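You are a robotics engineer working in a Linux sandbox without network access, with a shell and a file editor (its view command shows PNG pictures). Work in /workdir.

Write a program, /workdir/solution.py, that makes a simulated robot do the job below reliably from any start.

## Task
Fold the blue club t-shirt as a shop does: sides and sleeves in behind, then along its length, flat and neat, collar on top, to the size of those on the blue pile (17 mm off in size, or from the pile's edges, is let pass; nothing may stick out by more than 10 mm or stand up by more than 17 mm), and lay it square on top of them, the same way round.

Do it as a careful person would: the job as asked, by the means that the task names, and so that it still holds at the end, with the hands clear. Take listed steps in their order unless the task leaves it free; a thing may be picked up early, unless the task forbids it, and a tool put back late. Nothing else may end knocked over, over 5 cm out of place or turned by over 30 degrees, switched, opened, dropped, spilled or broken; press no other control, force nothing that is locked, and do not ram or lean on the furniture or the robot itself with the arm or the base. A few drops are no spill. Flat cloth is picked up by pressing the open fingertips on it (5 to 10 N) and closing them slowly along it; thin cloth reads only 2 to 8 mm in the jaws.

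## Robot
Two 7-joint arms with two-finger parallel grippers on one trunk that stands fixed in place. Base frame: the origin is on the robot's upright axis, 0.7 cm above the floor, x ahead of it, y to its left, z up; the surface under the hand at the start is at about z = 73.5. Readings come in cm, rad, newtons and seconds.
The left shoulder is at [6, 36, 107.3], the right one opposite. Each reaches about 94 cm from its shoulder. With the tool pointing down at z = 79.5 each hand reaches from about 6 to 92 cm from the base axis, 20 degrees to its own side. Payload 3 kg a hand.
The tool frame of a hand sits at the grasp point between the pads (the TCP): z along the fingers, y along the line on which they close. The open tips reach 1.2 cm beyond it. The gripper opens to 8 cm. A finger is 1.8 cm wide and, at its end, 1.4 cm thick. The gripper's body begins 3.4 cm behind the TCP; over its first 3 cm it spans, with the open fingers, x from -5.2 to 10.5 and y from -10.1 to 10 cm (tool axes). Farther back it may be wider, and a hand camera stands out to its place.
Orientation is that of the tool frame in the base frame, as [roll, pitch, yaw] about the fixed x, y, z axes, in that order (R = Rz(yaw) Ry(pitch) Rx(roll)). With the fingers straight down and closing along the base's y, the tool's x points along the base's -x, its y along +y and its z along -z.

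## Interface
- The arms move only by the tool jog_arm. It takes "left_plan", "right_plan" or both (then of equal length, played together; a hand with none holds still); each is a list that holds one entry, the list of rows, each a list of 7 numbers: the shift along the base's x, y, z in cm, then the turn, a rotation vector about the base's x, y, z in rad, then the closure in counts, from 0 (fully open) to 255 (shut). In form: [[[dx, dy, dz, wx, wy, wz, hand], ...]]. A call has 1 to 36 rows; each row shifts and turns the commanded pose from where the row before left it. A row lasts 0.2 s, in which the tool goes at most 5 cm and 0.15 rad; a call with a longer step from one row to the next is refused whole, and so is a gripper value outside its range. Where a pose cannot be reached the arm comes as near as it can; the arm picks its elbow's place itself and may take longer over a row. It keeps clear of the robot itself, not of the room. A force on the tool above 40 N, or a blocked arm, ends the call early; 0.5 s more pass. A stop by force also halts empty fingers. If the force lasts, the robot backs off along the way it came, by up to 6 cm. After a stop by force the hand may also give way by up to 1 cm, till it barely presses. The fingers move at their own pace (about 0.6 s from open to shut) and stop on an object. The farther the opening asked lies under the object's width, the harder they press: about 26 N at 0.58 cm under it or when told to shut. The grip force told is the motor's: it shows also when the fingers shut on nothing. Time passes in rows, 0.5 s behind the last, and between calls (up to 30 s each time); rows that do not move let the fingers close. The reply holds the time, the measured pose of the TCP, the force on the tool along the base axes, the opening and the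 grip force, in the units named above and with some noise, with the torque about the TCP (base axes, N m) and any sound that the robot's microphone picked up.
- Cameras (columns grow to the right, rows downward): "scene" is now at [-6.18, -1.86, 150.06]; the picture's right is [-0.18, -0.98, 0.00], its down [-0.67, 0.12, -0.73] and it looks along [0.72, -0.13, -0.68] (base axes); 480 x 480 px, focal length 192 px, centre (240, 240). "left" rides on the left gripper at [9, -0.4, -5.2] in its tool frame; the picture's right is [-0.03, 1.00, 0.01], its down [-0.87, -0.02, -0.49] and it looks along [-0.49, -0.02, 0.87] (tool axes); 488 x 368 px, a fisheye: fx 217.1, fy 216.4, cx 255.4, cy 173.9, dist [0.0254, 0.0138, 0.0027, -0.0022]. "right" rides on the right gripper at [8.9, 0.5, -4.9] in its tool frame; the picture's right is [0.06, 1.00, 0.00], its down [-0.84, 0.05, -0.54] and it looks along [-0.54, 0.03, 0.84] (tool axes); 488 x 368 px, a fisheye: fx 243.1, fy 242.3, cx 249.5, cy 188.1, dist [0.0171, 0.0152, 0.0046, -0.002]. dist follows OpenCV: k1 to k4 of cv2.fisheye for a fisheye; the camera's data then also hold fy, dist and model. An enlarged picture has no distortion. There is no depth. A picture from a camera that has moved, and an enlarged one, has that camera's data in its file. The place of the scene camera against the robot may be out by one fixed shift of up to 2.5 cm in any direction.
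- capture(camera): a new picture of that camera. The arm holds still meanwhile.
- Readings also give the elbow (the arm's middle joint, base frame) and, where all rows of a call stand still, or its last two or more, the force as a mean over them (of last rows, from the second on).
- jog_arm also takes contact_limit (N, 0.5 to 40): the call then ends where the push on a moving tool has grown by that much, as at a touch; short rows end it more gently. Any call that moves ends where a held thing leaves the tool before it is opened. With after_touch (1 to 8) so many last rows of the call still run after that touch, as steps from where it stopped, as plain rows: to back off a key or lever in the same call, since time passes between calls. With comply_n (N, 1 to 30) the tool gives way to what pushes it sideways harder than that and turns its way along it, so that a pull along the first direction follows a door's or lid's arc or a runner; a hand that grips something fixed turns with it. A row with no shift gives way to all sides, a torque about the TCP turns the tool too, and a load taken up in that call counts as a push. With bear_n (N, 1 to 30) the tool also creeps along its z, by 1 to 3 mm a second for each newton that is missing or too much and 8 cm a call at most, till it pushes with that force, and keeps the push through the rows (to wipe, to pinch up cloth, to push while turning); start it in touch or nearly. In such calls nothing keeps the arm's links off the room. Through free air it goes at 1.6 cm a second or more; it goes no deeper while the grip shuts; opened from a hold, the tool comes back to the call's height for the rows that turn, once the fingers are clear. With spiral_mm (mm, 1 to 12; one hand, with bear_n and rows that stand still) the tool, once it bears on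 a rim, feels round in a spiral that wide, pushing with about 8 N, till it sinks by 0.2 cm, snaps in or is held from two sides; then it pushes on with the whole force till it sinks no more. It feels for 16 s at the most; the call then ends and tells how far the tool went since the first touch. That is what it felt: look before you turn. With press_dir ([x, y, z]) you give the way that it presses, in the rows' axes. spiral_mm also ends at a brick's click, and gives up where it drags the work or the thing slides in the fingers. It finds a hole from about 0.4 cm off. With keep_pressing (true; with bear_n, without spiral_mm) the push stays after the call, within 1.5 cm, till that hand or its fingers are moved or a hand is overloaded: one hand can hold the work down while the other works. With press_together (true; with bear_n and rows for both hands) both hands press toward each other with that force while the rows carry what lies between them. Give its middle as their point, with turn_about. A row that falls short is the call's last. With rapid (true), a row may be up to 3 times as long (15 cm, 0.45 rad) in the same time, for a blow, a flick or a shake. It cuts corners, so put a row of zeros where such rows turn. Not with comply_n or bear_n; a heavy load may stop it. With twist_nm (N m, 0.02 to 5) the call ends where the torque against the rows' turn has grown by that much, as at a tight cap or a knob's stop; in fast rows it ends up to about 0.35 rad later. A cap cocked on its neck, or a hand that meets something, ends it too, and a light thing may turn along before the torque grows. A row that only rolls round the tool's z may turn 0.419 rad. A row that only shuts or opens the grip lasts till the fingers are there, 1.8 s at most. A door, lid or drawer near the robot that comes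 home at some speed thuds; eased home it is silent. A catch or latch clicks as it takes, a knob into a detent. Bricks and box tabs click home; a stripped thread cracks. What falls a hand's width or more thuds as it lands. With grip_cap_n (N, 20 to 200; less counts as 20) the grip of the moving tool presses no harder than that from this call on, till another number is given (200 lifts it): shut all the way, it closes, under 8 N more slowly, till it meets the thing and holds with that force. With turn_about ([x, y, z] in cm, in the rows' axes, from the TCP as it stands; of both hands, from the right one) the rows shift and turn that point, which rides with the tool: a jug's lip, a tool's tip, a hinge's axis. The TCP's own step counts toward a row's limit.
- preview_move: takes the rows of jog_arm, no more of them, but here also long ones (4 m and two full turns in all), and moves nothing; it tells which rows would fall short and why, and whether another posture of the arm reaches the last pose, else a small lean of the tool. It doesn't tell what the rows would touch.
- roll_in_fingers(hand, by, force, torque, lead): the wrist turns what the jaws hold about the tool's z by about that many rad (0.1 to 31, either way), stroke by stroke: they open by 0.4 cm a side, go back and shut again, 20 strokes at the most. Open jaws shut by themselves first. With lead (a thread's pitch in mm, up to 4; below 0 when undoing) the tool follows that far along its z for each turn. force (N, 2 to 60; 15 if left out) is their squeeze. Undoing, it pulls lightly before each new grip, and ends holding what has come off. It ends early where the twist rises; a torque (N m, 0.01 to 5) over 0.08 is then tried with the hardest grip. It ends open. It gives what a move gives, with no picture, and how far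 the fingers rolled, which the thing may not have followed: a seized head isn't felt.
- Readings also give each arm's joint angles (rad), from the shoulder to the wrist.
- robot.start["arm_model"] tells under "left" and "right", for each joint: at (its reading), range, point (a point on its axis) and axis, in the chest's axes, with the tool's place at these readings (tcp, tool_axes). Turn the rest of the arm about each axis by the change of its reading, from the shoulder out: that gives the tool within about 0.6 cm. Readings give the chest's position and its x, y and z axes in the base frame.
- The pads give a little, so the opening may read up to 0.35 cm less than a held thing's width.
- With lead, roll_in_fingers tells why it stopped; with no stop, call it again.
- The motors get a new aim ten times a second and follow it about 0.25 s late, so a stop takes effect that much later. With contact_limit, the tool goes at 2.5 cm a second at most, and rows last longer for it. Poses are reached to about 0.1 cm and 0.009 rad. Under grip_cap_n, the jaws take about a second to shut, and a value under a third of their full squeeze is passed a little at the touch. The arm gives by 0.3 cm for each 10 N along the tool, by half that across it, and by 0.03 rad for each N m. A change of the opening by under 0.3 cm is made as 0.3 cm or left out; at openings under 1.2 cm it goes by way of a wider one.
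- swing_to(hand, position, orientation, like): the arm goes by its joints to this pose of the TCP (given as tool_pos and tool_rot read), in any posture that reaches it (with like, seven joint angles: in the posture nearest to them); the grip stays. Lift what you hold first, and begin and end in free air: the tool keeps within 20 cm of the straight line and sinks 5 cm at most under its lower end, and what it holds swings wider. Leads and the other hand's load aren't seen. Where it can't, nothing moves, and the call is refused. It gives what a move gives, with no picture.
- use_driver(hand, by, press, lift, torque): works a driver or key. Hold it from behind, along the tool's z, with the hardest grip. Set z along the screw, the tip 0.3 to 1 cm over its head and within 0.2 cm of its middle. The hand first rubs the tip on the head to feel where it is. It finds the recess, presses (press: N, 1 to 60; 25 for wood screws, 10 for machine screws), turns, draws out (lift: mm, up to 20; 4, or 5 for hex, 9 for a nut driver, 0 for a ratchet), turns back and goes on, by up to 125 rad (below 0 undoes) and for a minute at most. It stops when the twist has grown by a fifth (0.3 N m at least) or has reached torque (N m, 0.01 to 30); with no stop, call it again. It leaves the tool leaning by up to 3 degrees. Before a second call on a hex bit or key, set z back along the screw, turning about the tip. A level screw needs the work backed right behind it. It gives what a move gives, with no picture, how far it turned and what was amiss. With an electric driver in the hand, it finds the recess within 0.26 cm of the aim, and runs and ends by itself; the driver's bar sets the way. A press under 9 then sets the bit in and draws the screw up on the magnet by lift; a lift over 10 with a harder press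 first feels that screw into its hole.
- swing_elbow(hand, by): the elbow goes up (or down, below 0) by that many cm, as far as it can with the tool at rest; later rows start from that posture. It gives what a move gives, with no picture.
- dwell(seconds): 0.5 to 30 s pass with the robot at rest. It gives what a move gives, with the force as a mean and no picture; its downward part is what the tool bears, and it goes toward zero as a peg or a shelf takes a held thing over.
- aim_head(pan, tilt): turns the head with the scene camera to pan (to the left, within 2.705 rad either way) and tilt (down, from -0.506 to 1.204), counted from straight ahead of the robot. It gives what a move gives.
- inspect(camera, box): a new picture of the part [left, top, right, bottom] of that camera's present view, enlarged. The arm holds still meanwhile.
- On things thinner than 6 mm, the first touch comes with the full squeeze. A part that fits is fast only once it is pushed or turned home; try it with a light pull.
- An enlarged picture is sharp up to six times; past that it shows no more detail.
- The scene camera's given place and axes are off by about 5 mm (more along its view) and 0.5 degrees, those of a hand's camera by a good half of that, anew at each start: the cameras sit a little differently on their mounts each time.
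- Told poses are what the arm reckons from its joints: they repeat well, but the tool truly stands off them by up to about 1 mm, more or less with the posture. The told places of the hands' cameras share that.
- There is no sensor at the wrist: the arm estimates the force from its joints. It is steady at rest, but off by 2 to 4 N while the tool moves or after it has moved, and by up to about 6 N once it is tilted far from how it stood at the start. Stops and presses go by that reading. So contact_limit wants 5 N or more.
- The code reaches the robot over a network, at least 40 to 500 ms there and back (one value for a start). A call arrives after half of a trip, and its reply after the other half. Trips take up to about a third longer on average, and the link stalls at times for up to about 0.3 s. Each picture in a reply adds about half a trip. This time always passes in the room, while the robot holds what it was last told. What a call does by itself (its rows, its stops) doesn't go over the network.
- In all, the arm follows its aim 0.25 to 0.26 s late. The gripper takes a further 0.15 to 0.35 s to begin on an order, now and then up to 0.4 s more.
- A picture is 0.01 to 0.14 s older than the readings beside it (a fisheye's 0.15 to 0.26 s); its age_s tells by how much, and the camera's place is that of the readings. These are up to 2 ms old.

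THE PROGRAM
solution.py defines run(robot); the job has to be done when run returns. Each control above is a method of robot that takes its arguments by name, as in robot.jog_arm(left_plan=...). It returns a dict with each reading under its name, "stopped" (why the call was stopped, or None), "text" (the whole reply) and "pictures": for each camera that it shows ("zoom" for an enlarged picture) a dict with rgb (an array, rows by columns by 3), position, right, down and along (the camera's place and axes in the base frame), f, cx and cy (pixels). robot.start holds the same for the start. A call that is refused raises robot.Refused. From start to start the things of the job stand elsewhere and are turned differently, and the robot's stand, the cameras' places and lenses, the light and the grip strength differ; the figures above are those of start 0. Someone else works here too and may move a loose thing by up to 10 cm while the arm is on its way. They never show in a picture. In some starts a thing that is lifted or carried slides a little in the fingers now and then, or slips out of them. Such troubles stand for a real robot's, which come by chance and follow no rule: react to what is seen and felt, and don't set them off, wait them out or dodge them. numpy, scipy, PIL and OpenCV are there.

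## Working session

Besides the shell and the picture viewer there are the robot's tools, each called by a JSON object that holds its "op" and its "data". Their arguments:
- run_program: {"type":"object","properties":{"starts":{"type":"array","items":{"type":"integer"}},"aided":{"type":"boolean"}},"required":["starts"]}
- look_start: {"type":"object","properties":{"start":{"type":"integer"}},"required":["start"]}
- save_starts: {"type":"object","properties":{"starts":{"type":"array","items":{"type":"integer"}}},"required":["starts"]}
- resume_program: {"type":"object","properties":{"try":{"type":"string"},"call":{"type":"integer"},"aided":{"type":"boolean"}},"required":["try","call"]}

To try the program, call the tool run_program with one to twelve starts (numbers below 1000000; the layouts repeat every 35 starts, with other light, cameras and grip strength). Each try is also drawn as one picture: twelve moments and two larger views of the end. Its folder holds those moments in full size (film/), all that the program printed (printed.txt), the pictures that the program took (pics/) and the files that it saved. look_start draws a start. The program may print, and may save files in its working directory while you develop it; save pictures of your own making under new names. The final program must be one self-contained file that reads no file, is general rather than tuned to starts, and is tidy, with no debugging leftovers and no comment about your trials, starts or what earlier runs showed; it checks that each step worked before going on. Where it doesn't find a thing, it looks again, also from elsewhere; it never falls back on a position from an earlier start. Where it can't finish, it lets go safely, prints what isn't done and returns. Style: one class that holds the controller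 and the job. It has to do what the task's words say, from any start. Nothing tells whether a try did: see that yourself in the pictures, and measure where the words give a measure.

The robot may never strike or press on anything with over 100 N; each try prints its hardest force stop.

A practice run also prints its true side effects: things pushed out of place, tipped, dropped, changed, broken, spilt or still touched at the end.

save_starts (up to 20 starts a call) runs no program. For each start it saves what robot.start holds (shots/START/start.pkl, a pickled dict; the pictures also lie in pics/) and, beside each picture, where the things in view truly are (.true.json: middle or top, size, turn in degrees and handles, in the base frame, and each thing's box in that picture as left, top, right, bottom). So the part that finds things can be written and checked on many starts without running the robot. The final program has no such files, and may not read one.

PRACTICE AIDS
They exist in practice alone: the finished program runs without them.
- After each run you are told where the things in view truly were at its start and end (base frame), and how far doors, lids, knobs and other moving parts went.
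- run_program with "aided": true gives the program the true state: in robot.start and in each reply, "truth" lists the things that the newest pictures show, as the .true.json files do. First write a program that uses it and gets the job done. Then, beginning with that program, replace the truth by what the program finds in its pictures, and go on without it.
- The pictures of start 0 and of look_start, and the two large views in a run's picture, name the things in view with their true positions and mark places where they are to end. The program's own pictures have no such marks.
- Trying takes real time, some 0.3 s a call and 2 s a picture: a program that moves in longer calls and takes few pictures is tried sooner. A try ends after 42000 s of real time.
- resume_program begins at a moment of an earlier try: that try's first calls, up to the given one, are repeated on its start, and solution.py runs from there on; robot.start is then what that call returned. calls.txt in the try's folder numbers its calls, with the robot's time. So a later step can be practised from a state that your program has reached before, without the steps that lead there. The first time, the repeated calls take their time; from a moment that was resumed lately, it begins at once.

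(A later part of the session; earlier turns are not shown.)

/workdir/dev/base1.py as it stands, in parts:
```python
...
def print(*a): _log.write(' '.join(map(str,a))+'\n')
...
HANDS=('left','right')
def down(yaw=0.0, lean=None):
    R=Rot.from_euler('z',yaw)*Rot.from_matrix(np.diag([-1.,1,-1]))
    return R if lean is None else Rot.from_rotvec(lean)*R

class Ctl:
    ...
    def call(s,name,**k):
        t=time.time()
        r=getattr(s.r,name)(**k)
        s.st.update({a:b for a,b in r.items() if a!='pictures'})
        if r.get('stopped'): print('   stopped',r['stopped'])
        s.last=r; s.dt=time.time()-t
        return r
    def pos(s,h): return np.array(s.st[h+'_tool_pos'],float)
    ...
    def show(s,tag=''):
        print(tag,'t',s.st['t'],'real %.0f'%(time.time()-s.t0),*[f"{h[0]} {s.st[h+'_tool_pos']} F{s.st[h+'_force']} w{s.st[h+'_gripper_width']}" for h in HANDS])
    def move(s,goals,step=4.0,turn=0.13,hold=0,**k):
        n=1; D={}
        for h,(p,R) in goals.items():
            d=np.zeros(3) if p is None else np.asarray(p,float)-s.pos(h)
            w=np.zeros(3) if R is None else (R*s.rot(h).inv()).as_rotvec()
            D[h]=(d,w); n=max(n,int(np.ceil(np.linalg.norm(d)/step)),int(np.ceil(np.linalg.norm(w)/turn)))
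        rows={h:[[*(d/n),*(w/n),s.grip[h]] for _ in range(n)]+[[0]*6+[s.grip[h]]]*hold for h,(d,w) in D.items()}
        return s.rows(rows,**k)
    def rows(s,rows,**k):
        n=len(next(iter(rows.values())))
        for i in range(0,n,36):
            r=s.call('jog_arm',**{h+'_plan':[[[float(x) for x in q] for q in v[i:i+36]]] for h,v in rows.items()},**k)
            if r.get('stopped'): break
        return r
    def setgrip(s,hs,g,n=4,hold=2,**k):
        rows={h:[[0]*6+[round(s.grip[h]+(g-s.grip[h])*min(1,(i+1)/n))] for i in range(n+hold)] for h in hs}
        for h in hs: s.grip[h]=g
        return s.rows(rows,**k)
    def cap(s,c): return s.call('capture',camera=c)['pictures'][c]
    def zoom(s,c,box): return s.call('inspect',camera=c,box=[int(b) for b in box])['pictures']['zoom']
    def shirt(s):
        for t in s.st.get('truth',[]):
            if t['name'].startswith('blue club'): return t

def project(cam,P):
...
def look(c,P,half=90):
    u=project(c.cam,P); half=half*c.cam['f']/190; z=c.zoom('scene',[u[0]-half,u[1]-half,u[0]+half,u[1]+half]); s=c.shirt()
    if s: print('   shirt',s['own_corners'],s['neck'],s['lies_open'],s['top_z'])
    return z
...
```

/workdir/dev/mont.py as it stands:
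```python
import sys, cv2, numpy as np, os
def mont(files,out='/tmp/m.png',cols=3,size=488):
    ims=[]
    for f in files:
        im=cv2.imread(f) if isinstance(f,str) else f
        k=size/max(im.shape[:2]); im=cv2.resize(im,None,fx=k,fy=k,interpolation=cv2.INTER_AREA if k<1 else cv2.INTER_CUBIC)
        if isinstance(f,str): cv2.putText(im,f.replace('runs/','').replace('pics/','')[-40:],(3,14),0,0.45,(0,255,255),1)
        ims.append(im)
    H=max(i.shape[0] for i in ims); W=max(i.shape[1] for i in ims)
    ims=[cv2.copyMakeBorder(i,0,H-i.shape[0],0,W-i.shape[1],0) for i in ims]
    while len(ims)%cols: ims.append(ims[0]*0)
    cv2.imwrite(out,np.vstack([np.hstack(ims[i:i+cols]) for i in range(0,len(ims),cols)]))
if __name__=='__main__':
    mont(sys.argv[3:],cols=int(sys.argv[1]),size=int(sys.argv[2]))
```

{"op": "run_program", "data": {"starts": [0,1,4,5,6,8,13,14,15,16,24,28], "aided": true}}

```text
start 0: the program ran to its end; ended at 36 s after 19 calls; force stops 0; side effects: none; picture: runs/005_start0/film.png
truly, at the start (base frame, cm): blue club t-shirt middle [64.9, -3.9, 76.1], its own corners (two of the hem, then the upper outer ends) [[66.6, -4.9, 73.6], [64.1, 1.3, 73.6], [62.5, 5.2, 74.0], [70.4, -12.2, 73.6]], the middle of its top edge [66.6, 7.4, 73.6], 24% lying open; folded club t-shirt middle [67.0, -35.3, 76.5]; red spare spool middle [56.7, 46.0, 75.4], turned -76.0 degrees; blue washer tub middle [45.9, 48.4, 75.5], turned -52.0 degrees; folded club t-shirt middle [67.6, -35.9, 74.5]; pink leader spool middle [64.5, 49.7, 75.4], turned -142.0 degrees; orange bearing carton middle [48.3, 54.2, 75.6], turned -121.0 degrees; purple wax stick middle [63.4, 57.4, 76.3], turned -141.0 degrees; yellow grease jar middle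 [55.5, 59.2, 75.5], turned -88.0 degrees
truly, at the end (base frame, cm): blue club t-shirt middle [54.9, 1.1, 75.1], its own corners (two of the hem, then the upper outer ends) [[65.7, -16.0, 73.7], [68.6, 12.4, 74.6], [53.6, 26.7, 74.5], [52.8, -16.5, 74.7]], the middle of its top edge [55.6, 4.0, 74.1], 45% lying open; blue washer tub middle [45.9, 48.4, 75.5], turned -52.0 degrees; orange bearing carton middle [48.3, 54.2, 75.6], turned -121.0 degrees; red spare spool middle [56.7, 46.0, 75.4], turned -76.0 degrees; yellow grease jar middle [55.5, 59.2, 75.5], turned -88.0 degrees; folded club t-shirt middle [67.0, -35.3, 76.5]; pink leader spool middle [64.5, 49.7, 75.4], turned -142.0 degrees; purple wax stick middle [63.4, 57.4, 76.3], turned -141.0 degrees

start 1: the program ran to its end; ended at 55 s after 19 calls; force stops 0; side effects: none; picture: runs/005_start1/film.png
truly, at the start (base frame, cm): blue club t-shirt middle [63.2, -6.4, 77.7], its own corners (two of the hem, then the upper outer ends) [[64.7, -7.5, 75.3], [62.8, -1.1, 75.3], [61.6, 2.9, 75.7], [67.8, -15.1, 75.2]], the middle of its top edge [65.9, 4.7, 75.3], 24% lying open; folded club t-shirt middle [47.5, -40.4, 78.1]; pink leader spool middle [66.8, 40.9, 77.0], turned -50.0 degrees; red spare spool middle [58.7, 40.7, 77.0], turned -98.0 degrees; folded club t-shirt middle [46.7, -40.7, 76.1]; amber oil dropper middle [68.1, 48.4, 79.3], turned -86.0 degrees; green cleaner bottle middle [75.9, 47.2, 79.7], turned -130.0 degrees; blue washer tub middle [52.2, 46.8, 77.1], turned -73.0 degrees; yellow grease jar middle [56.0, 51.8, 77.1], turned -139.0 degrees; purple wax stick middle [63.0, 54.4, 77.9], turned -60.0 degrees; white swab tube middle [80.6, 53.7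, 78.7], turned -40.0 degrees; orange bearing carton middle [50.2, 56.8, 77.2], turned -80.0 degrees
truly, at the end (base frame, cm): blue club t-shirt middle [54.6, -2.9, 76.3], its own corners (two of the hem, then the upper outer ends) [[65.8, -17.5, 75.3], [67.8, 9.5, 75.3], [51.7, 20.8, 75.5], [50.6, -21.3, 75.6]], the middle of its top edge [57.2, -1.1, 75.8], 46% lying open; folded club t-shirt middle [47.5, -40.4, 78.1]; folded club t-shirt middle [46.7, -40.7, 76.1]; blue washer tub middle [52.2, 46.8, 77.1], turned -73.0 degrees; red spare spool middle [58.7, 40.7, 77.0], turned -98.0 degrees; orange bearing carton middle [50.2, 56.8, 77.2], turned -80.0 degrees; yellow grease jar middle [56.0, 51.8, 77.1], turned -139.0 degrees; purple wax stick middle [63.0, 54.4, 77.9], turned -60.0 degrees; pink leader spool middle [66.8, 40.9, 77.0], turned -50.0 degrees; amber oil dropper middle [68.1, 48.4, 79.3], turned -86.0 degrees

start 4: the program ran to its end; ended at 47 s after 19 calls; force stops 0; side effects: none; picture: runs/005_start4/film.png
truly, at the start (base frame, cm): blue club t-shirt middle [53.7, 3.8, 77.6], its own corners (two of the hem, then the upper outer ends) [[55.5, 3.3, 75.2], [51.5, 8.6, 75.2], [48.8, 11.9, 75.6], [61.1, -2.7, 75.1]], the middle of its top edge [52.2, 15.2, 75.2], 24% lying open; folded club t-shirt middle [59.4, -28.2, 78.0]; folded club t-shirt middle [59.5, -29.0, 76.0]; pink leader spool middle [50.8, 48.3, 76.9], turned -78.0 degrees; red spare spool middle [33.3, 44.7, 76.9], turned -30.0 degrees; green cleaner bottle middle [61.2, 53.1, 79.6], turned -105.0 degrees; white swab tube middle [53.3, 55.8, 78.6], turned -132.0 degrees
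truly, at the end (base frame, cm): blue club t-shirt middle [55.9, -7.9, 77.2], its own corners (two of the hem, then the upper outer ends) [[61.5, -14.8, 79.7], [58.4, -9.6, 75.2], [69.2, -8.4, 75.2], [41.1, -10.7, 75.5]], the middle of its top edge [60.5, -8.5, 77.6], 23% lying open; red spare spool middle [33.3, 44.7, 76.9], turned -30.0 degrees; pink leader spool middle [50.8, 48.3, 76.9], turned -78.0 degrees; purple wax stick middle [42.4, 56.9, 77.8], turned -128.0 degrees; blue washer tub middle [26.1, 48.3, 77.0], turned -48.0 degrees; white swab tube middle [53.3, 55.8, 78.6], turned -132.0 degrees; yellow grease jar middle [36.5, 60.1, 77.0], turned -85.0 degrees; folded club t-shirt middle [59.4, -28.2, 78.0]; orange bearing carton middle [28.6, 59.3, 77.1], turned -84.0 degrees; green cleaner bottle middle [61.2, 53.1, 79.6], turned -105.0 degrees; amber oil dropper middle [50.2, 61.6, 79.3], turned -117.0 degrees; folded club t-shirt middle [59.5, -29.0, 76.0]

start 5: the program ran to its end; ended at 50 s after 19 calls; force stops 0; side effects: none; picture: runs/005_start5/film.png
truly, at the start (base frame, cm): blue club t-shirt middle [68.2, 0.5, 77.0], its own corners (two of the hem, then the upper outer ends) [[69.6, -0.8, 74.5], [68.8, 5.8, 74.5], [68.2, 10.0, 74.9], [71.3, -8.8, 74.5]], the middle of its top edge [72.8, 11.1, 74.5], 24% lying open; folded club t-shirt middle [68.6, -34.6, 77.4]; folded club t-shirt middle [67.9, -34.9, 75.4]; blue washer tub middle [58.9, 45.2, 76.4], turned -71.0 degrees; red spare spool middle [64.5, 48.3, 76.3], turned -97.0 degrees; pink leader spool middle [73.0, 45.7, 76.3], turned -104.0 degrees
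truly, at the end (base frame, cm): blue club t-shirt middle [68.5, -10.5, 76.3], its own corners (two of the hem, then the upper outer ends) [[75.7, -20.6, 74.9], [68.7, -11.4, 74.5], [85.7, -4.9, 74.5], [56.3, -14.7, 75.6]], the middle of its top edge [68.0, -13.9, 77.6], 31% lying open; blue washer tub middle [58.9, 45.2, 76.4], turned -71.0 degrees; red spare spool middle [64.5, 48.3, 76.3], turned -97.0 degrees; orange bearing carton middle [61.7, 56.4, 76.5], turned -113.0 degrees; folded club t-shirt middle [68.6, -34.6, 77.4]; folded club t-shirt middle [67.9, -34.9, 75.4]

start 6: the program ran to its end; ended at 38 s after 19 calls; force stops 0; side effects: none; picture: runs/005_start6/film.png
truly, at the start (base frame, cm): blue club t-shirt middle [62.7, 4.8, 77.5], its own corners (two of the hem, then the upper outer ends) [[64.4, 3.9, 75.1], [61.6, 10.0, 75.1], [59.7, 13.7, 75.5], [68.6, -3.1, 75.1]], the middle of its top edge [63.7, 16.2, 75.1], 24% lying open; folded club t-shirt middle [65.0, -30.8, 78.0]; folded club t-shirt middle [64.2, -31.1, 75.9]; red spare spool middle [53.2, 49.0, 76.9], turned -84.0 degrees; blue washer tub middle [42.6, 49.3, 77.0], turned -135.0 degrees
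truly, at the end (base frame, cm): blue club t-shirt middle [56.2, 15.3, 76.7], its own corners (two of the hem, then the upper outer ends) [[60.1, 15.3, 75.1], [55.8, 29.8, 75.1], [67.0, 29.6, 75.3], [50.3, -3.6, 75.4]], the middle of its top edge [62.5, 7.4, 75.4], 40% lying open; blue washer tub middle [42.6, 49.3, 77.0], turned -135.0 degrees; red spare spool middle [53.2, 49.0, 76.9], turned -84.0 degrees; orange bearing carton middle [47.6, 58.0, 77.1], turned -104.0 degrees; folded club t-shirt middle [65.0, -30.8, 78.0]; yellow grease jar middle [53.9, 61.9, 77.0], turned -95.0 degrees; purple wax stick middle [60.3, 58.0, 77.8], turned -120.0 degrees; folded club t-shirt middle [64.2, -31.1, 75.9]; amber oil dropper middle [65.2, 56.8, 79.2], turned -97.0 degrees; pink leader spool middle [67.7, 49.4, 76.9], turned -141.0 degrees

start 8: the program ran to its end; ended at 57 s after 19 calls; force stops 0; side effects: none; picture: runs/005_start8/film.png
truly, at the start (base frame, cm): blue club t-shirt middle [67.6, 1.5, 77.2], its own corners (two of the hem, then the upper outer ends) [[69.2, 0.4, 74.7], [67.3, 6.8, 74.8], [66.0, 10.8, 75.2], [72.3, -7.2, 74.7]], the middle of its top edge [70.3, 12.7, 74.8], 24% lying open; folded club t-shirt middle [66.7, -35.8, 77.6]; folded club t-shirt middle [66.5, -36.5, 75.6]; blue washer tub middle [51.7, 39.2, 76.6], turned -142.0 degrees; red spare spool middle [58.4, 44.2, 76.5], turned -134.0 degrees; pink leader spool middle [72.9, 41.0, 76.5], turned -106.0 degrees; orange bearing carton middle [50.5, 48.9, 76.7], turned -54.0 degrees; yellow grease jar middle [58.4, 50.7, 76.6], turned -78.0 degrees; purple wax stick middle [66.0, 52.2, 77.4], turned -149.0 degrees; green cleaner bottle middle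 [82.7, 40.4, 79.2], turned -44.0 degrees; amber oil dropper middle [73.2, 55.8, 78.8], turned -122.0 degrees; white swab tube middle [79.8, 55.6, 78.2], turned -131.0 degrees
truly, at the end (base frame, cm): blue club t-shirt middle [57.3, 7.3, 76.2], its own corners (two of the hem, then the upper outer ends) [[69.3, -6.4, 74.8], [67.1, 22.7, 75.9], [54.6, 26.7, 74.7], [55.1, -11.0, 75.1]], the middle of its top edge [61.2, 8.1, 76.6], 42% lying open; blue washer tub middle [51.7, 39.2, 76.6], turned -142.0 degrees; orange bearing carton middle [50.5, 48.9, 76.7], turned -54.0 degrees; red spare spool middle [58.4, 44.2, 76.5], turned -134.0 degrees; yellow grease jar middle [58.4, 50.7, 76.6], turned -78.0 degrees; folded club t-shirt middle [66.7, -35.8, 77.6]; purple wax stick middle [66.0, 52.2, 77.4], turned -149.0 degrees; folded club t-shirt middle [66.5, -36.5, 75.6]

start 13: the program ran to its end; ended at 52 s after 19 calls; force stops 0; side effects: none; picture: runs/005_start13/film.png
truly, at the start (base frame, cm): blue club t-shirt middle [59.8, 6.5, 77.0], its own corners (two of the hem, then the upper outer ends) [[61.0, 5.0, 74.6], [60.8, 11.7, 74.6], [60.7, 15.9, 75.0], [62.0, -3.2, 74.6]], the middle of its top edge [65.3, 16.5, 74.6], 24% lying open; green cleaner bottle middle [71.6, 43.2, 79.1], turned -140.0 degrees; red spare spool middle [53.0, 46.7, 76.4], turned -94.0 degrees; pink leader spool middle [64.5, 51.1, 76.4], turned -101.0 degrees; folded club t-shirt middle [59.2, -43.0, 77.5]; folded club t-shirt middle [58.5, -43.4, 75.4]; yellow grease jar middle [53.1, 54.8, 76.5], turned -138.0 degrees; purple wax stick middle [59.7, 59.6, 77.3], turned -83.0 degrees; white swab tube middle [72.0, 59.2, 78.1], turned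 -96.0 degrees; amber oil dropper middle [67.0, 61.5, 78.7], turned -86.0 degrees; blue washer tub middle [43.7, 56.3, 76.5], turned -112.0 degrees
truly, at the end (base frame, cm): blue club t-shirt middle [53.5, 13.3, 75.9], its own corners (two of the hem, then the upper outer ends) [[55.3, 15.5, 74.6], [48.8, 31.2, 74.6], [65.7, 27.4, 75.2], [47.1, -5.5, 75.0]], the middle of its top edge [61.7, 5.9, 74.8], 48% lying open; red spare spool middle [53.0, 46.7, 76.4], turned -94.0 degrees; blue washer tub middle [43.7, 56.3, 76.5], turned -112.0 degrees; folded club t-shirt middle [59.2, -43.0, 77.5]; yellow grease jar middle [53.1, 54.8, 76.5], turned -138.0 degrees; folded club t-shirt middle [58.5, -43.4, 75.4]; orange bearing carton middle [45.3, 63.1, 76.6], turned -144.0 degrees; purple wax stick middle [59.7, 59.6, 77.3], turned -83.0 degrees; pink leader spool middle [64.5, 51.1, 76.4], turned -101.0 degrees; green cleaner bottle middle [71.6, 43.2, 79.1], turned -140.0 degrees

start 14: the program ran to its end; ended at 41 s after 19 calls; force stops 0; side effects: none; picture: runs/005_start14/film.png
truly, at the start (base frame, cm): blue club t-shirt middle [61.8, 6.1, 76.0], its own corners (two of the hem, then the upper outer ends) [[63.3, 4.9, 73.5], [62.0, 11.4, 73.5], [61.1, 15.5, 73.9], [65.6, -3.0, 73.5]], the middle of its top edge [65.6, 16.9, 73.5], 24% lying open; folded club t-shirt middle [62.3, -27.9, 76.4]; folded club t-shirt middle [61.5, -28.0, 74.4]; red spare spool middle [41.8, 52.2, 75.3], turned -34.0 degrees; pink leader spool middle [49.4, 53.9, 75.3], turned -37.0 degrees; green cleaner bottle middle [63.5, 54.2, 78.0], turned -67.0 degrees; blue washer tub middle [35.5, 56.7, 75.4], turned -58.0 degrees
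truly, at the end (base frame, cm): blue club t-shirt middle [52.1, 20.4, 75.0], its own corners (two of the hem, then the upper outer ends) [[58.8, 20.0, 73.6], [53.1, 27.5, 73.5], [57.3, 35.1, 73.5], [49.3, 1.7, 74.0]], the middle of its top edge [56.4, 19.3, 74.4], 29% lying open; red spare spool middle [41.8, 52.2, 75.3], turned -34.0 degrees; pink leader spool middle [49.4, 53.9, 75.3], turned -37.0 degrees; blue washer tub middle [35.5, 56.7, 75.4], turned -58.0 degrees; purple wax stick middle [44.6, 62.4, 76.2], turned -39.0 degrees; amber oil dropper middle [50.9, 60.8, 77.6], turned -48.0 degrees; folded club t-shirt middle [62.3, -27.9, 76.4]; yellow grease jar middle [39.2, 64.7, 75.4], turned -64.0 degrees; orange bearing carton middle [29.3, 62.9, 75.5], turned -68.0 degrees; green cleaner bottle middle [63.5, 54.2, 78.0], turned -67.0 degrees; folded club t-shirt middle [61.5, -28.0, 74.4]

start 15: the program ran to its end; ended at 36 s after 19 calls; force stops 0; side effects: none; picture: runs/005_start15/film.png
truly, at the start (base frame, cm): blue club t-shirt middle [57.1, -1.8, 77.1], its own corners (two of the hem, then the upper outer ends) [[58.8, -2.7, 74.6], [56.4, 3.5, 74.6], [54.8, 7.4, 75.0], [62.4, -10.1, 74.6]], the middle of its top edge [59.0, 9.6, 74.6], 24% lying open; folded club t-shirt middle [69.3, -31.5, 77.5]; folded club t-shirt middle [68.5, -31.7, 75.5]; pink leader spool middle [54.3, 46.6, 76.4], turned -91.0 degrees; green cleaner bottle middle [68.9, 49.1, 79.1], turned -149.0 degrees; blue washer tub middle [37.7, 45.9, 76.5], turned -68.0 degrees; red spare spool middle [47.4, 52.8, 76.4], turned -111.0 degrees; white swab tube middle [63.7, 56.0, 78.1], turned -60.0 degrees
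truly, at the end (base frame, cm): blue club t-shirt middle [48.6, 3.6, 75.8], its own corners (two of the hem, then the upper outer ends) [[59.4, -13.5, 74.7], [63.2, 15.2, 75.9], [44.9, 28.5, 75.2], [44.6, -14.2, 75.0]], the middle of its top edge [51.8, 5.9, 75.1], 47% lying open; blue washer tub middle [37.7, 45.9, 76.5], turned -68.0 degrees; red spare spool middle [47.4, 52.8, 76.4], turned -111.0 degrees; pink leader spool middle [54.3, 46.6, 76.4], turned -91.0 degrees; orange bearing carton middle [36.7, 61.5, 76.6], turned -36.0 degrees; yellow grease jar middle [45.2, 61.2, 76.5], turned -84.0 degrees; purple wax stick middle [53.3, 59.2, 77.3], turned -140.0 degrees; white swab tube middle [63.7, 56.0, 78.1], turned -60.0 degrees; green cleaner bottle middle [68.9, 49.1, 79.1], turned -149.0 degrees; amber oil dropper middle [57.9, 63.4, 78.7], turned -143.0 degrees; folded club t-shirt middle [69.3, -31.5, 77.5]

start 16: the program ran to its end; ended at 44 s after 19 calls; force stops 0; side effects: none; picture: runs/005_start16/film.png
truly, at the start (base frame, cm): blue club t-shirt middle [57.3, -0.5, 77.5], its own corners (two of the hem, then the upper outer ends) [[58.8, -1.7, 75.1], [57.3, 4.9, 75.1], [56.4, 9.0, 75.5], [61.3, -9.5, 75.0]], the middle of its top edge [60.8, 10.5, 75.1], 24% lying open; folded club t-shirt middle [61.7, -35.1, 77.9]; folded club t-shirt middle [60.9, -35.1, 75.9]; pink leader spool middle [48.3, 46.2, 76.9], turned -55.0 degrees; green cleaner bottle middle [55.0, 51.7, 79.6], turned -121.0 degrees; red spare spool middle [40.7, 43.9, 76.9], turned -71.0 degrees
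truly, at the end (base frame, cm): blue club t-shirt middle [47.8, 7.9, 76.1], its own corners (two of the hem, then the upper outer ends) [[59.5, -7.5, 75.1], [59.6, 22.4, 76.1], [42.3, 27.2, 75.4], [44.7, -10.5, 75.4]], the middle of its top edge [52.4, 9.4, 77.1], 47% lying open; red spare spool middle [40.7, 43.9, 76.9], turned -71.0 degrees; pink leader spool middle [48.3, 46.2, 76.9], turned -55.0 degrees; blue washer tub middle [33.7, 49.3, 77.0], turned -24.0 degrees; purple wax stick middle [44.9, 55.9, 77.8], turned -42.0 degrees; green cleaner bottle middle [55.0, 51.7, 79.6], turned -121.0 degrees; yellow grease jar middle [34.9, 58.4, 77.0], turned -121.0 degrees; orange bearing carton middle [28.1, 56.4, 77.1], turned -82.0 degrees; folded club t-shirt middle [61.7, -35.1, 77.9]; amber oil dropper middle [51.9, 59.9, 79.2], turned -38.0 degrees; folded club t-shirt middle [60.9, -35.1, 75.9]; white swab tube middle [58.6, 60.4, 78.6], turned -94.0 degrees

start 24: the program ran to its end; ended at 40 s after 19 calls; force stops 0; side effects: none; picture: runs/005_start24/film.png
truly, at the start (base frame, cm): blue club t-shirt middle [61.7, 7.6, 76.7], its own corners (two of the hem, then the upper outer ends) [[63.5, 7.0, 74.2], [60.0, 12.6, 74.3], [57.7, 16.2, 74.7], [68.5, 0.4, 74.2]], the middle of its top edge [61.4, 19.1, 74.3], 24% lying open; folded club t-shirt middle [59.1, -38.9, 77.1]; folded club t-shirt middle [59.1, -39.8, 75.1]; blue washer tub middle [46.9, 48.0, 76.1], turned -77.0 degrees; red spare spool middle [57.0, 48.1, 76.0], turned -117.0 degrees; pink leader spool middle [65.9, 44.0, 76.0], turned -120.0 degrees; green cleaner bottle middle [74.4, 43.4, 78.7], turned -99.0 degrees; yellow grease jar middle [56.3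, 56.3, 76.1], turned -80.0 degrees
truly, at the end (base frame, cm): blue club t-shirt middle [52.9, 18.2, 76.2], its own corners (two of the hem, then the upper outer ends) [[55.5, 24.8, 75.5], [54.3, 26.1, 74.2], [52.1, 30.7, 74.6], [49.5, -0.7, 74.4]], the middle of its top edge [59.5, 17.7, 74.3], 27% lying open; blue washer tub middle [46.9, 48.0, 76.1], turned -77.0 degrees; folded club t-shirt middle [59.1, -38.9, 77.1]; red spare spool middle [57.0, 48.1, 76.0], turned -117.0 degrees; folded club t-shirt middle [59.1, -39.8, 75.1]; yellow grease jar middle [56.3, 56.3, 76.1], turned -80.0 degrees; orange bearing carton middle [49.3, 63.2, 76.2], turned -88.0 degrees; pink leader spool middle [65.9, 44.0, 76.0], turned -120.0 degrees; purple wax stick middle [63.8, 57.0, 76.9], turned -110.0 degrees

start 28: the program ran to its end; ended at 39 s after 19 calls; force stops 0; side effects: none; picture: runs/005_start28/film.png
truly, at the start (base frame, cm): blue club t-shirt middle [59.6, 6.2, 76.4], its own corners (two of the hem, then the upper outer ends) [[61.2, 5.3, 73.9], [58.6, 11.4, 73.9], [56.8, 15.3, 74.3], [65.2, -1.9, 73.9]], the middle of its top edge [60.9, 17.6, 73.9], 23% lying open; folded club t-shirt middle [68.6, -28.5, 76.8]; folded club t-shirt middle [68.4, -29.2, 74.8]; red spare spool middle [48.8, 44.2, 75.7], turned -54.0 degrees; pink leader spool middle [56.6, 46.1, 75.7], turned -119.0 degrees; green cleaner bottle middle [66.8, 46.7, 78.4], turned -25.0 degrees; blue washer tub middle [39.6, 46.8, 75.8], turned -71.0 degrees; amber oil dropper middle [58.4, 54.8, 78.0], turned -129.0 degrees; white swab tube middle [63.4, 56.6, 77.4], turned -140.0 degrees; purple wax stick middle [48.2, 57.8, 76.6], turned -49.0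 degrees; orange bearing carton middle [35.2, 52.8, 75.9], turned -86.0 degrees; yellow grease jar middle [42.1, 58.3, 75.8], turned -82.0 degrees
truly, at the end (base frame, cm): blue club t-shirt middle [49.5, 18.1, 75.4], its own corners (two of the hem, then the upper outer ends) [[61.2, 12.2, 74.1], [52.3, 28.9, 74.9], [49.9, 37.4, 73.9], [46.7, -2.5, 74.3]], the middle of its top edge [55.4, 16.4, 74.4], 32% lying open; blue washer tub middle [39.6, 46.8, 75.8], turned -71.0 degrees; red spare spool middle [48.8, 44.2, 75.7], turned -54.0 degrees; orange bearing carton middle [35.2, 52.8, 75.9], turned -86.0 degrees; pink leader spool middle [56.6, 46.1, 75.7], turned -119.0 degrees; purple wax stick middle [48.2, 57.8, 76.6], turned -49.0 degrees; yellow grease jar middle [42.1, 58.3, 75.8], turned -82.0 degrees; amber oil dropper middle [58.4, 54.8, 78.0], turned -129.0 degrees; green cleaner bottle middle [66.8, 46.7, 78.4], turned -25.0 degrees; white swab tube middle [63.4, 56.6, 77.4], turned -140.0 degrees
```

```bash
cd /workdir; for s in 0 1 5; do echo $s; cut -c1-200 runs/005_start$s/log.txt; done; for d in runs/005*; do echo $d $(tail -2 $d/log.txt | cut -c1-150); done
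```

```text
0
above t 5.2 real 9 l [45.06, 35.03, 104.92] F[0.6, 0.1, 0.7] w7.99 r [70.22, -12.04, 77.54] F[1.3, 0.6, 1.9] w3.88
   stopped stopped in row 7 (right hand): the force on the tool changed by as much as was asked; the commanded pose now lies on the row's line, as far along as the tool got
touch t 7.3 real 43 l [45.06, 35.03, 104.93] F[-0.1, 0.4, 0.5] w7.99 r [70.29, -11.95, 75.15] F[2.0, 1.8, 3.2] w3.88
shut1 t 9.1 real 74 l [45.06, 35.03, 104.93] F[0.0, 0.3, 0.5] w7.99 r [70.22, -11.96, 75.15] F[1.8, 1.8, 3.8] w0.71
up t 12.4 real 146 l [45.06, 35.05, 104.93] F[-0.4, 1.4, 1.1] w7.99 r [65.39, 9.14, 115.8] F[0.9, 0.7, 0.7] w0.68
   shirt [[67.6, 6.7, 90.4], [56.4, 11.2, 75.7], [67.4, 18.2, 75.5], [65.4, 9.1, 114.5]] [70.0, 8.9, 96.5] 0.12 116.9
laid t 16.0 real 203 l [45.08, 35.01, 104.92] F[-0.3, 1.6, 0.5] w7.99 r [64.91, -17.86, 79.53] F[1.4, 1.2, 2.0] w0.68
   shirt [[66.8, -3.5, 73.6], [56.6, 11.6, 73.7], [67.3, 19.2, 74.4], [64.9, -18.0, 78.3]] [74.4, -0.2, 74.9] 0.4 80.6
above t 18.6 real 242 l [67.12, 18.23, 77.46] F[-1.6, 1.8, 0.6] w3.88 r [64.95, -17.9, 79.59] F[0.6, 1.1, 1.3] w0.68
   stopped stopped in row 7 (left hand): the force on the tool changed by as much as was asked; the commanded pose now lies on the row's line, as far along as the tool got
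touch t 20.8 real 271 l [67.31, 18.16, 74.96] F[0.2, 1.1, 2.4] w3.88 r [64.92, -17.87, 79.59] F[0.5, 0.5, 1.3] w0.68
shut1 t 22.7 real 300 l [67.26, 18.25, 74.97] F[-0.1, 2.3, 3.5] w0.44 r [64.92, -17.87, 79.6] F[0.5, 0.5, 1.2] w0.68
both t 25.3 real 340 l [74.88, 20.11, 111.42] F[-2.4, 0.7, 0.1] w0.44 r [74.89, -11.88, 111.37] F[1.9, 0.7, -0.2] w0.68
   shirt [[78.6, -15.3, 86.2], [75.0, 11.8, 78.5], [75.0, 21.3, 111.2], [74.9, -12.0, 110.1]] [76.2, 2.2, 96.0] 0.21 112.5
   stopped stopped in row 18 (right hand): the force on the tool changed by as much as was asked; the commanded pose now lies on the row's line, as far along as the tool got
taut t 29.8 real 423 l [74.83, 26.77, 111.5] F[-0.8, -1.0, -1.0] w0.44 r [74.89, -18.61, 111.56] F[2.4, 4.3, 0.9] w0.68
   shirt [[73.7, -15.6, 85.6], [72.8, 12.5, 82.5], [74.9, 28.0, 111.3], [74.9, -18.7, 110.3]] [74.8, 2.4, 102.5] 0.14 112.6
down t 32.7 real 476 l [52.8, 26.07, 76.41] F[0.4, -2.3, 0.1] w0.44 r [52.94, -17.8, 76.75] F[1.0, 2.9, 0.8] w0.68
away t 36.2 real 513 l [40.04, 40.08, 109.98] F[0.5, -0.8, -1.4] w3.94 r [40.03, -40.05, 109.91] F[1.5, 1.3, 0.1] w3.88
   shirt [[65.7, -16.0, 73.7], [68.6, 12.4, 74.6], [53.6, 26.7, 74.5], [52.8, -16.5, 74.7]] [55.6, 4.0, 74.1] 0.45 78.6
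1
above t 5.1 real 8 l [45.01, 34.96, 104.88] F[0.8, -0.1, 1.8] w7.99 r [67.59, -14.85, 79.24] F[-0.2, 0.2, 0.6] w3.92
   stopped stopped in row 7 (right hand): the force on the tool changed by as much as was asked; the commanded pose now lies on the row's line, as far along as the tool got
touch t 7.3 real 48 l [44.99, 34.96, 104.88] F[-0.5, 0.1, 1.8] w7.99 r [67.77, -14.87, 76.8] F[0.7, -0.9, 1.8] w3.93
shut3 t 14.4 real 191 l [45.0, 34.96, 104.88] F[-0.4, -0.1, 1.9] w7.99 r [67.69, -14.83, 76.8] F[0.5, -0.9, 2.9] w0.8
up t 18.2 real 255 l [44.99, 34.97, 104.88] F[0.1, -0.7, 0.4] w7.99 r [63.33, 8.13, 120.55] F[0.4, -2.2, 0.1] w0.78
   shirt [[65.9, 6.3, 94.1], [56.1, 12.1, 78.8], [62.5, 17.5, 78.5], [63.3, 7.9, 119.2]] [66.8, 9.3, 98.4] 0.11 121.2
laid t 22.3 real 315 l [44.99, 34.96, 104.88] F[-0.1, -0.4, 2.5] w7.99 r [63.16, -20.36, 81.13] F[0.7, -0.6, 0.9] w0.78
   shirt [[64.5, -3.4, 75.3], [56.3, 11.4, 75.3], [63.3, 15.4, 75.3], [63.1, -20.6, 79.7]] [65.2, -1.1, 76.0] 0.31 81.7
above t 25.5 real 374 l [63.21, 14.4, 79.22] F[0.3, -0.7, 1.7] w3.91 r [63.17, -20.36, 81.13] F[-0.1, -0.2, 1.1] w0.78
   stopped stopped in row 7 (left hand): the force on the tool changed by as much as was asked; the commanded pose now lies on the row's line, as far along as the tool got
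touch t 27.7 real 416 l [63.3, 14.46, 76.68] F[-0.1, 0.0, 2.5] w3.91 r [63.16, -20.35, 81.14] F[-0.2, -1.2, 0.4] w0.78
shut3 t 39.2 real 627 l [63.27, 14.44, 76.66] F[-0.2, 0.5, 3.9] w0.39 r [63.16, -20.35, 81.14] F[-0.1, -1.4, 0.4] w0.78
both t 42.6 real 679 l [73.21, 17.58, 113.1] F[0.3, -0.3, 0.5] w0.38 r [73.08, -14.38, 113.23] F[-1.0, -0.2, -0.4] w0.78
   shirt [[74.4, -18.1, 86.5], [74.0, 9.7, 79.4], [73.2, 17.9, 111.9], [73.1, -14.6, 111.8]] [73.0, 0.2, 96.2] 0.19 113.8
taut t 47.2 real 735 l [73.12, 24.55, 113.24] F[1.1, -4.3, 0.0] w0.34 r [73.36, -21.28, 113.19] F[-0.1, 2.6, -1.3] w0.78
   shirt [[72.6, -18.0, 86.1], [71.5, 10.4, 83.5], [73.1, 25.0, 112.2], [73.3, -21.4, 111.8]] [73.7, -0.2, 103.7] 0.14 113.9
down t 50.3 real 766 l [51.12, 23.79, 78.34] F[-1.4, -3.2, 1.4] w0.34 r [51.28, -20.59, 78.22] F[-1.2, 1.4, 1.5] w0.78
away t 54.9 real 784 l [40.03, 40.04, 110.0] F[0.6, 0.9, 2.1] w3.93 r [40.06, -40.04, 110.0] F[-0.7, -0.6, 1.1] w3.88
   shirt [[65.8, -17.5, 75.3], [67.8, 9.5, 75.3], [51.7, 20.8, 75.5], [50.6, -21.3, 75.6]] [57.2, -1.1, 75.8] 0.46 79.4
5
above t 5.1 real 14 l [45.01, 34.92, 105.0] F[0.6, 1.2, 0.0] w7.99 r [71.16, -8.48, 78.38] F[0.0, -0.5, 0.7] w3.93
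   stopped stopped in row 7 (right hand): the force on the tool changed by as much as was asked; the commanded pose now lies on the row's line, as far along as the tool got
touch t 7.2 real 49 l [45.0, 34.93, 105.0] F[0.9, 1.3, 0.1] w7.99 r [71.31, -8.5, 76.02] F[-0.5, 0.9, 1.2] w3.93
shut8 t 14.6 real 196 l [45.0, 34.93, 105.0] F[0.8, 1.2, 0.1] w7.99 r [71.27, -8.5, 76.05] F[0.0, 0.3, 2.6] w0.86
up t 17.6 real 244 l [45.01, 34.93, 104.99] F[2.0, 1.3, -0.1] w7.99 r [68.95, 8.89, 108.2] F[0.1, -0.6, -0.7] w0.82
   shirt [[72.9, 2.5, 83.6], [68.7, 6.3, 74.5], [67.6, 11.5, 74.8], [68.9, 8.8, 106.8]] [74.7, 10.3, 87.3] 0.11 108.9
laid t 20.7 real 292 l [44.99, 34.94, 104.99] F[0.5, -0.1, 0.0] w7.99 r [68.15, -13.53, 80.43] F[-1.3, -0.5, -1.5] w0.82
   shirt [[71.6, 4.3, 75.8], [68.7, 6.3, 74.5], [67.4, 11.4, 75.0], [68.2, -13.7, 79.0]] [73.3, 6.6, 76.5] 0.23 81.3
above t 24.0 real 357 l [67.42, 10.39, 78.48] F[-0.7, 0.0, 0.6] w3.96 r [68.19, -13.56, 80.38] F[-1.1, -1.0, 0.0] w0.82
   stopped stopped in row 6 (left hand): the force on the tool changed by as much as was asked; the commanded pose now lies on the row's line, as far along as the tool got
touch t 25.8 real 405 l [67.51, 10.43, 76.79] F[0.3, 2.1, 2.6] w3.96 r [68.17, -13.57, 80.4] F[-0.3, -0.2, -0.4] w0.82
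shut8 t 34.4 real 620 l [67.5, 10.45, 76.81] F[0.2, 1.9, 4.7] w0.73 r [68.18, -13.57, 80.39] F[-0.3, -0.2, -0.4] w0.82
   stopped stopped in row 10 (left hand): the held thing left the tool; the commanded pose is now the measured one
both t 37.3 real 666 l [78.09, 24.52, 112.15] F[0.4, 0.2, -0.8] w0.0 r [77.49, -7.9, 110.22] F[0.2, 0.9, -0.7] w0.82
   shirt [[83.6, -12.8, 85.1], [68.1, -14.7, 74.6], [85.8, -6.1, 74.5], [77.5, -8.0, 108.8]] [75.9, -11.1, 89.5] 0.15 110.9
taut t 42.4 real 723 l [78.23, 31.44, 112.25] F[0.2, 1.5, 2.8] w0.0 r [78.21, -14.61, 112.39] F[-0.3, -0.3, -1.8] w0.82
   shirt [[84.2, -20.2, 87.2], [68.8, -11.4, 74.6], [85.7, -4.9, 74.5], [78.2, -14.7, 110.9]] [77.7, -15.5, 90.9] 0.16 113.1
down t 45.4 real 753 l [56.21, 30.72, 77.36] F[0.6, 2.0, -1.1] w0.0 r [56.2, -13.77, 77.48] F[0.7, -0.4, -0.1] w0.82
away t 49.4 real 771 l [39.97, 39.99, 109.95] F[1.1, -0.2, 0.3] w3.89 r [39.97, -40.0, 109.8] F[0.9, -0.6, -0.2] w3.93
   shirt [[75.7, -20.6, 74.9], [68.7, -11.4, 74.5], [85.7, -4.9, 74.5], [56.3, -14.7, 75.6]] [68.0, -13.9, 77.6] 0.31 81.0
runs/005_start0 away t 36.2 real 513 l [40.04, 40.08, 109.98] F[0.5, -0.8, -1.4] w3.94 r [40.03, -40.05, 109.91] F[1.5, 1.3, 0.1] w3.88 shirt [[65.7, -16.0, 73.7], [68.6, 12.4, 74.6], [53.6, 26.7, 74.5], [52.8, -16.5, 74.7]] [55.6, 4.0, 74.1] 0.45 78.6
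runs/005_start1 away t 54.9 real 784 l [40.03, 40.04, 110.0] F[0.6, 0.9, 2.1] w3.93 r [40.06, -40.04, 110.0] F[-0.7, -0.6, 1.1] w3.88 shirt [[65.8, -17.5, 75.3], [67.8, 9.5, 75.3], [51.7, 20.8, 75.5], [50.6, -21.3, 75.6]] [57.2, -1.1, 75.8] 0.46 79.4
runs/005_start13 away t 51.0 real 741 l [39.98, 40.01, 109.9] F[2.3, -0.4, 0.1] w3.92 r [40.03, -40.0, 109.94] F[-0.2, 1.2, -0.5] w3.96 shirt [[55.3, 15.5, 74.6], [48.8, 31.2, 74.6], [65.7, 27.4, 75.2], [47.1, -5.5, 75.0]] [61.7, 5.9, 74.8] 0.48 79.8
runs/005_start14 away t 40.6 real 676 l [39.85, 40.16, 109.71] F[-0.6, 0.6, -0.6] w3.88 r [40.01, -40.01, 109.99] F[-0.3, -0.2, -1.1] w3.94 shirt [[58.8, 20.0, 73.6], [53.1, 27.5, 73.5], [57.3, 35.1, 73.5], [49.3, 1.7, 74.0]] [56.4, 19.3, 74.4] 0.29 78.4
runs/005_start15 away t 35.5 real 549 l [40.04, 39.98, 109.93] F[-0.1, -0.8, -1.9] w3.87 r [39.99, -40.05, 109.9] F[-2.4, 0.1, 1.0] w3.96 shirt [[59.4, -13.5, 74.7], [63.2, 15.2, 75.9], [44.9, 28.5, 75.2], [44.6, -14.2, 75.0]] [51.8, 5.9, 75.1] 0.47 78.9
runs/005_start16 away t 44.1 real 720 l [39.88, 40.04, 109.94] F[-0.2, -1.2, -1.2] w3.92 r [39.95, -40.05, 109.91] F[2.0, -0.2, 0.1] w3.89 shirt [[59.5, -7.5, 75.1], [59.6, 22.4, 76.1], [42.3, 27.2, 75.4], [44.7, -10.5, 75.4]] [52.4, 9.4, 77.1] 0.47 79.7
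runs/005_start24 away t 39.5 real 683 l [39.76, 40.05, 109.82] F[0.4, -1.1, -0.1] w3.89 r [39.94, -40.22, 109.91] F[-1.1, 2.2, -0.8] w3.91 shirt [[55.5, 24.8, 75.5], [54.3, 26.1, 74.2], [52.1, 30.7, 74.6], [49.5, -0.7, 74.4]] [59.5, 17.7, 74.3] 0.27 80.1
runs/005_start28 away t 39.2 real 696 l [39.92, 40.01, 109.97] F[0.5, -1.5, -1.8] w3.89 r [39.94, -40.0, 110.02] F[0.1, 0.6, -0.4] w3.92 shirt [[61.2, 12.2, 74.1], [52.3, 28.9, 74.9], [49.9, 37.4, 73.9], [46.7, -2.5, 74.3]] [55.4, 16.4, 74.4] 0.32 79.1
runs/005_start4 away t 47.2 real 715 l [40.0, 40.05, 110.02] F[1.1, 0.1, 0.7] w3.9 r [39.94, -40.0, 110.03] F[0.1, -0.1, -0.1] w3.95 shirt [[61.5, -14.8, 79.7], [58.4, -9.6, 75.2], [69.2, -8.4, 75.2], [41.1, -10.7, 75.5]] [60.5, -8.5, 77.6] 0.23 81.3
runs/005_start5 away t 49.4 real 771 l [39.97, 39.99, 109.95] F[1.1, -0.2, 0.3] w3.89 r [39.97, -40.0, 109.8] F[0.9, -0.6, -0.2] w3.93 shirt [[75.7, -20.6, 74.9], [68.7, -11.4, 74.5], [85.7, -4.9, 74.5], [56.3, -14.7, 75.6]] [68.0, -13.9, 77.6] 0.31 81.0
runs/005_start6 away t 37.4 real 574 l [40.11, 40.02, 110.04] F[-1.1, -1.0, -1.9] w3.9 r [40.07, -39.98, 110.01] F[0.1, -1.8, -1.8] w3.88 shirt [[60.1, 15.3, 75.1], [55.8, 29.8, 75.1], [67.0, 29.6, 75.3], [50.3, -3.6, 75.4]] [62.5, 7.4, 75.4] 0.4 80.1
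runs/005_start8 away t 55.9 real 791 l [40.1, 40.05, 109.89] F[-1.3, 1.2, 0.9] w3.91 r [39.95, -40.1, 109.97] F[-1.0, 1.0, -0.4] w3.94 shirt [[69.3, -6.4, 74.8], [67.1, 22.7, 75.9], [54.6, 26.7, 74.7], [55.1, -11.0, 75.1]] [61.2, 8.1, 76.6] 0.42 79.2
```

```bash
cd /workdir; python3 dev/mont.py 5 380 runs/005_start0/pics/*zoom.png runs/005_start15/pics/*zoom.png runs/005_start13/pics/*zoom.png
```

```text
(no output)
```

View /tmp/m.png

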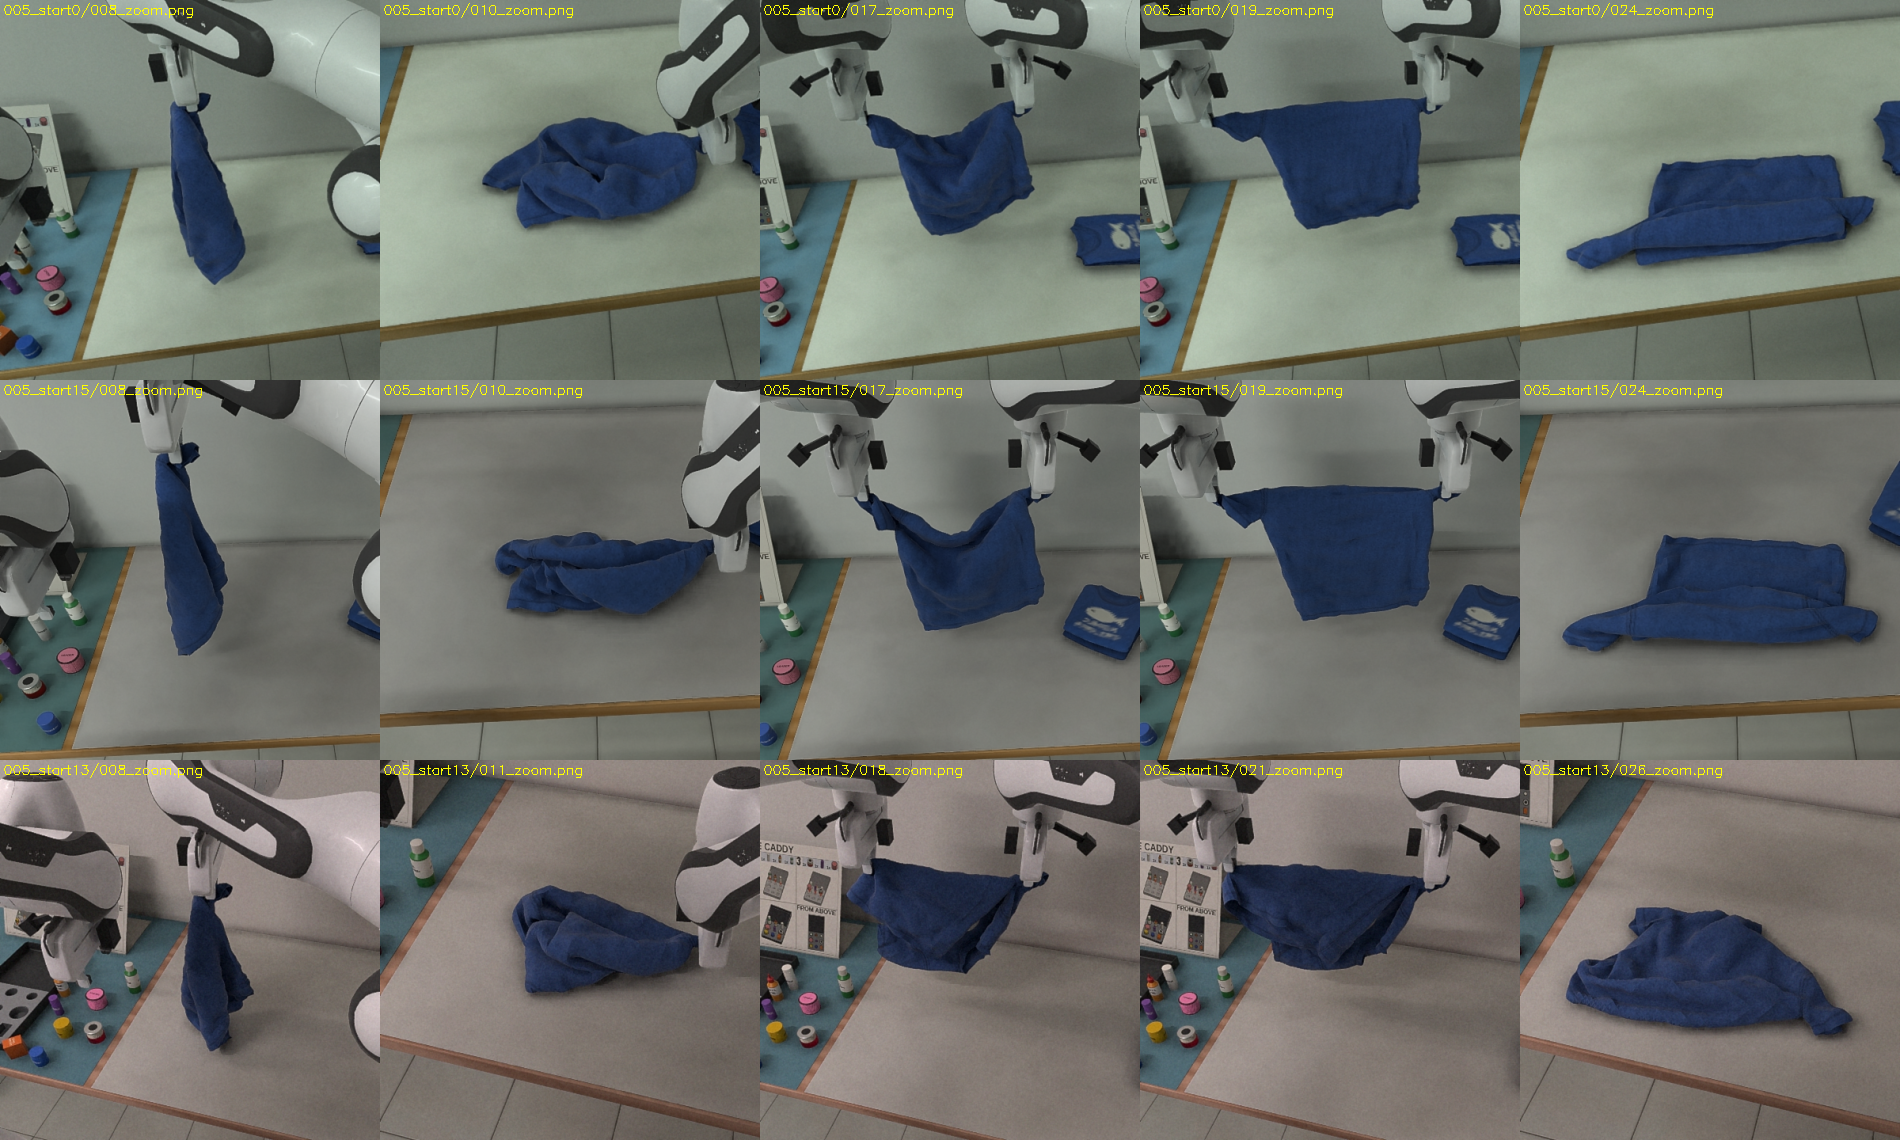

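```bash
cd /workdir; cat >> dev/base1.py <<'EOF'
def pinch2(c,G,zt,g=130,bear=6,z0=4):
    for h in G: c.grip[h]=g
    c.move({h:([*p,zt+z0],R) for h,(p,R) in G.items()},step=4.8,turn=0.145); c.show('above')
    c.move({h:([*p,zt+1.7],R) for h,(p,R) in G.items()},step=1.5); c.show('near')
    c.rows({h:[[0]*6+[g]]*2 for h in G},bear_n=bear); c.show('bear')
    c.setgrip(list(G),255,n=1,hold=0); c.show('shut')
EOF
cat dev/base1.py > solution.py; cat >> solution.py <<'EOF'
def run(robot):
    c=Ctl(robot); c.cam=c.cap('scene'); c.call('dwell',seconds=0.5)
    sh=c.shirt(); ce=np.array(sh['centre']); oc=np.array(sh['own_corners']); zt=74.5
    G={'left':(oc[1,:2]+[-1.5,-1.0],down(-np.pi/2)),'right':(oc[0,:2]+[-1.2,1.4],down(np.pi/2))}
    pinch2(c,G,zt)
    w=np.linalg.norm(c.pos('left')-c.pos('right'))/2; y=8
    c.move({'left':([66,y+w,zt+44],None),'right':([66,y-w,zt+44],None)},step=4); c.show('up'); print(c.last['text'])
    look(c,[66,y,zt+20])
    c.move({'left':([66,y+w,zt+38],None),'right':([66,y-w,zt+38],None)},step=4); c.show('up')
    c.move({'left':([30,y+w,zt+3],None),'right':([30,y-w,zt+3],None)},step=4); c.show('down')
    c.setgrip(HANDS,130,n=1,hold=0)
    c.move({'left':([30,y+w,90],None),'right':([30,y-w,90],None)},step=4.8); c.show('away')
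    c.move({'left':([40,50,110],None),'right':([40,-40,110],None)},step=4.8); c.show('away')
    look(c,[48,y,zt],70)
    c.move({'right':([50,y,112],down(0,[0,0.45,0]))},step=4.8); c.show()
    p=c.cap('right')
    u=project(p,[48,y,zt]); z=c.zoom('right',[u[0]-150,u[1]-150,u[0]+150,u[1]+150])
EOF
sed -i 's/s.grip={h:(0 if s.st\[h+._gripper_width.\]>7 else 255) for h in HANDS}/s.grip={h:130 for h in HANDS}/' solution.py dev/base1.py; grep -n "s.grip={" solution.py
```

```text
14:        s.r=robot; s.st=dict(robot.start); s.grip={h:130 for h in HANDS}
```

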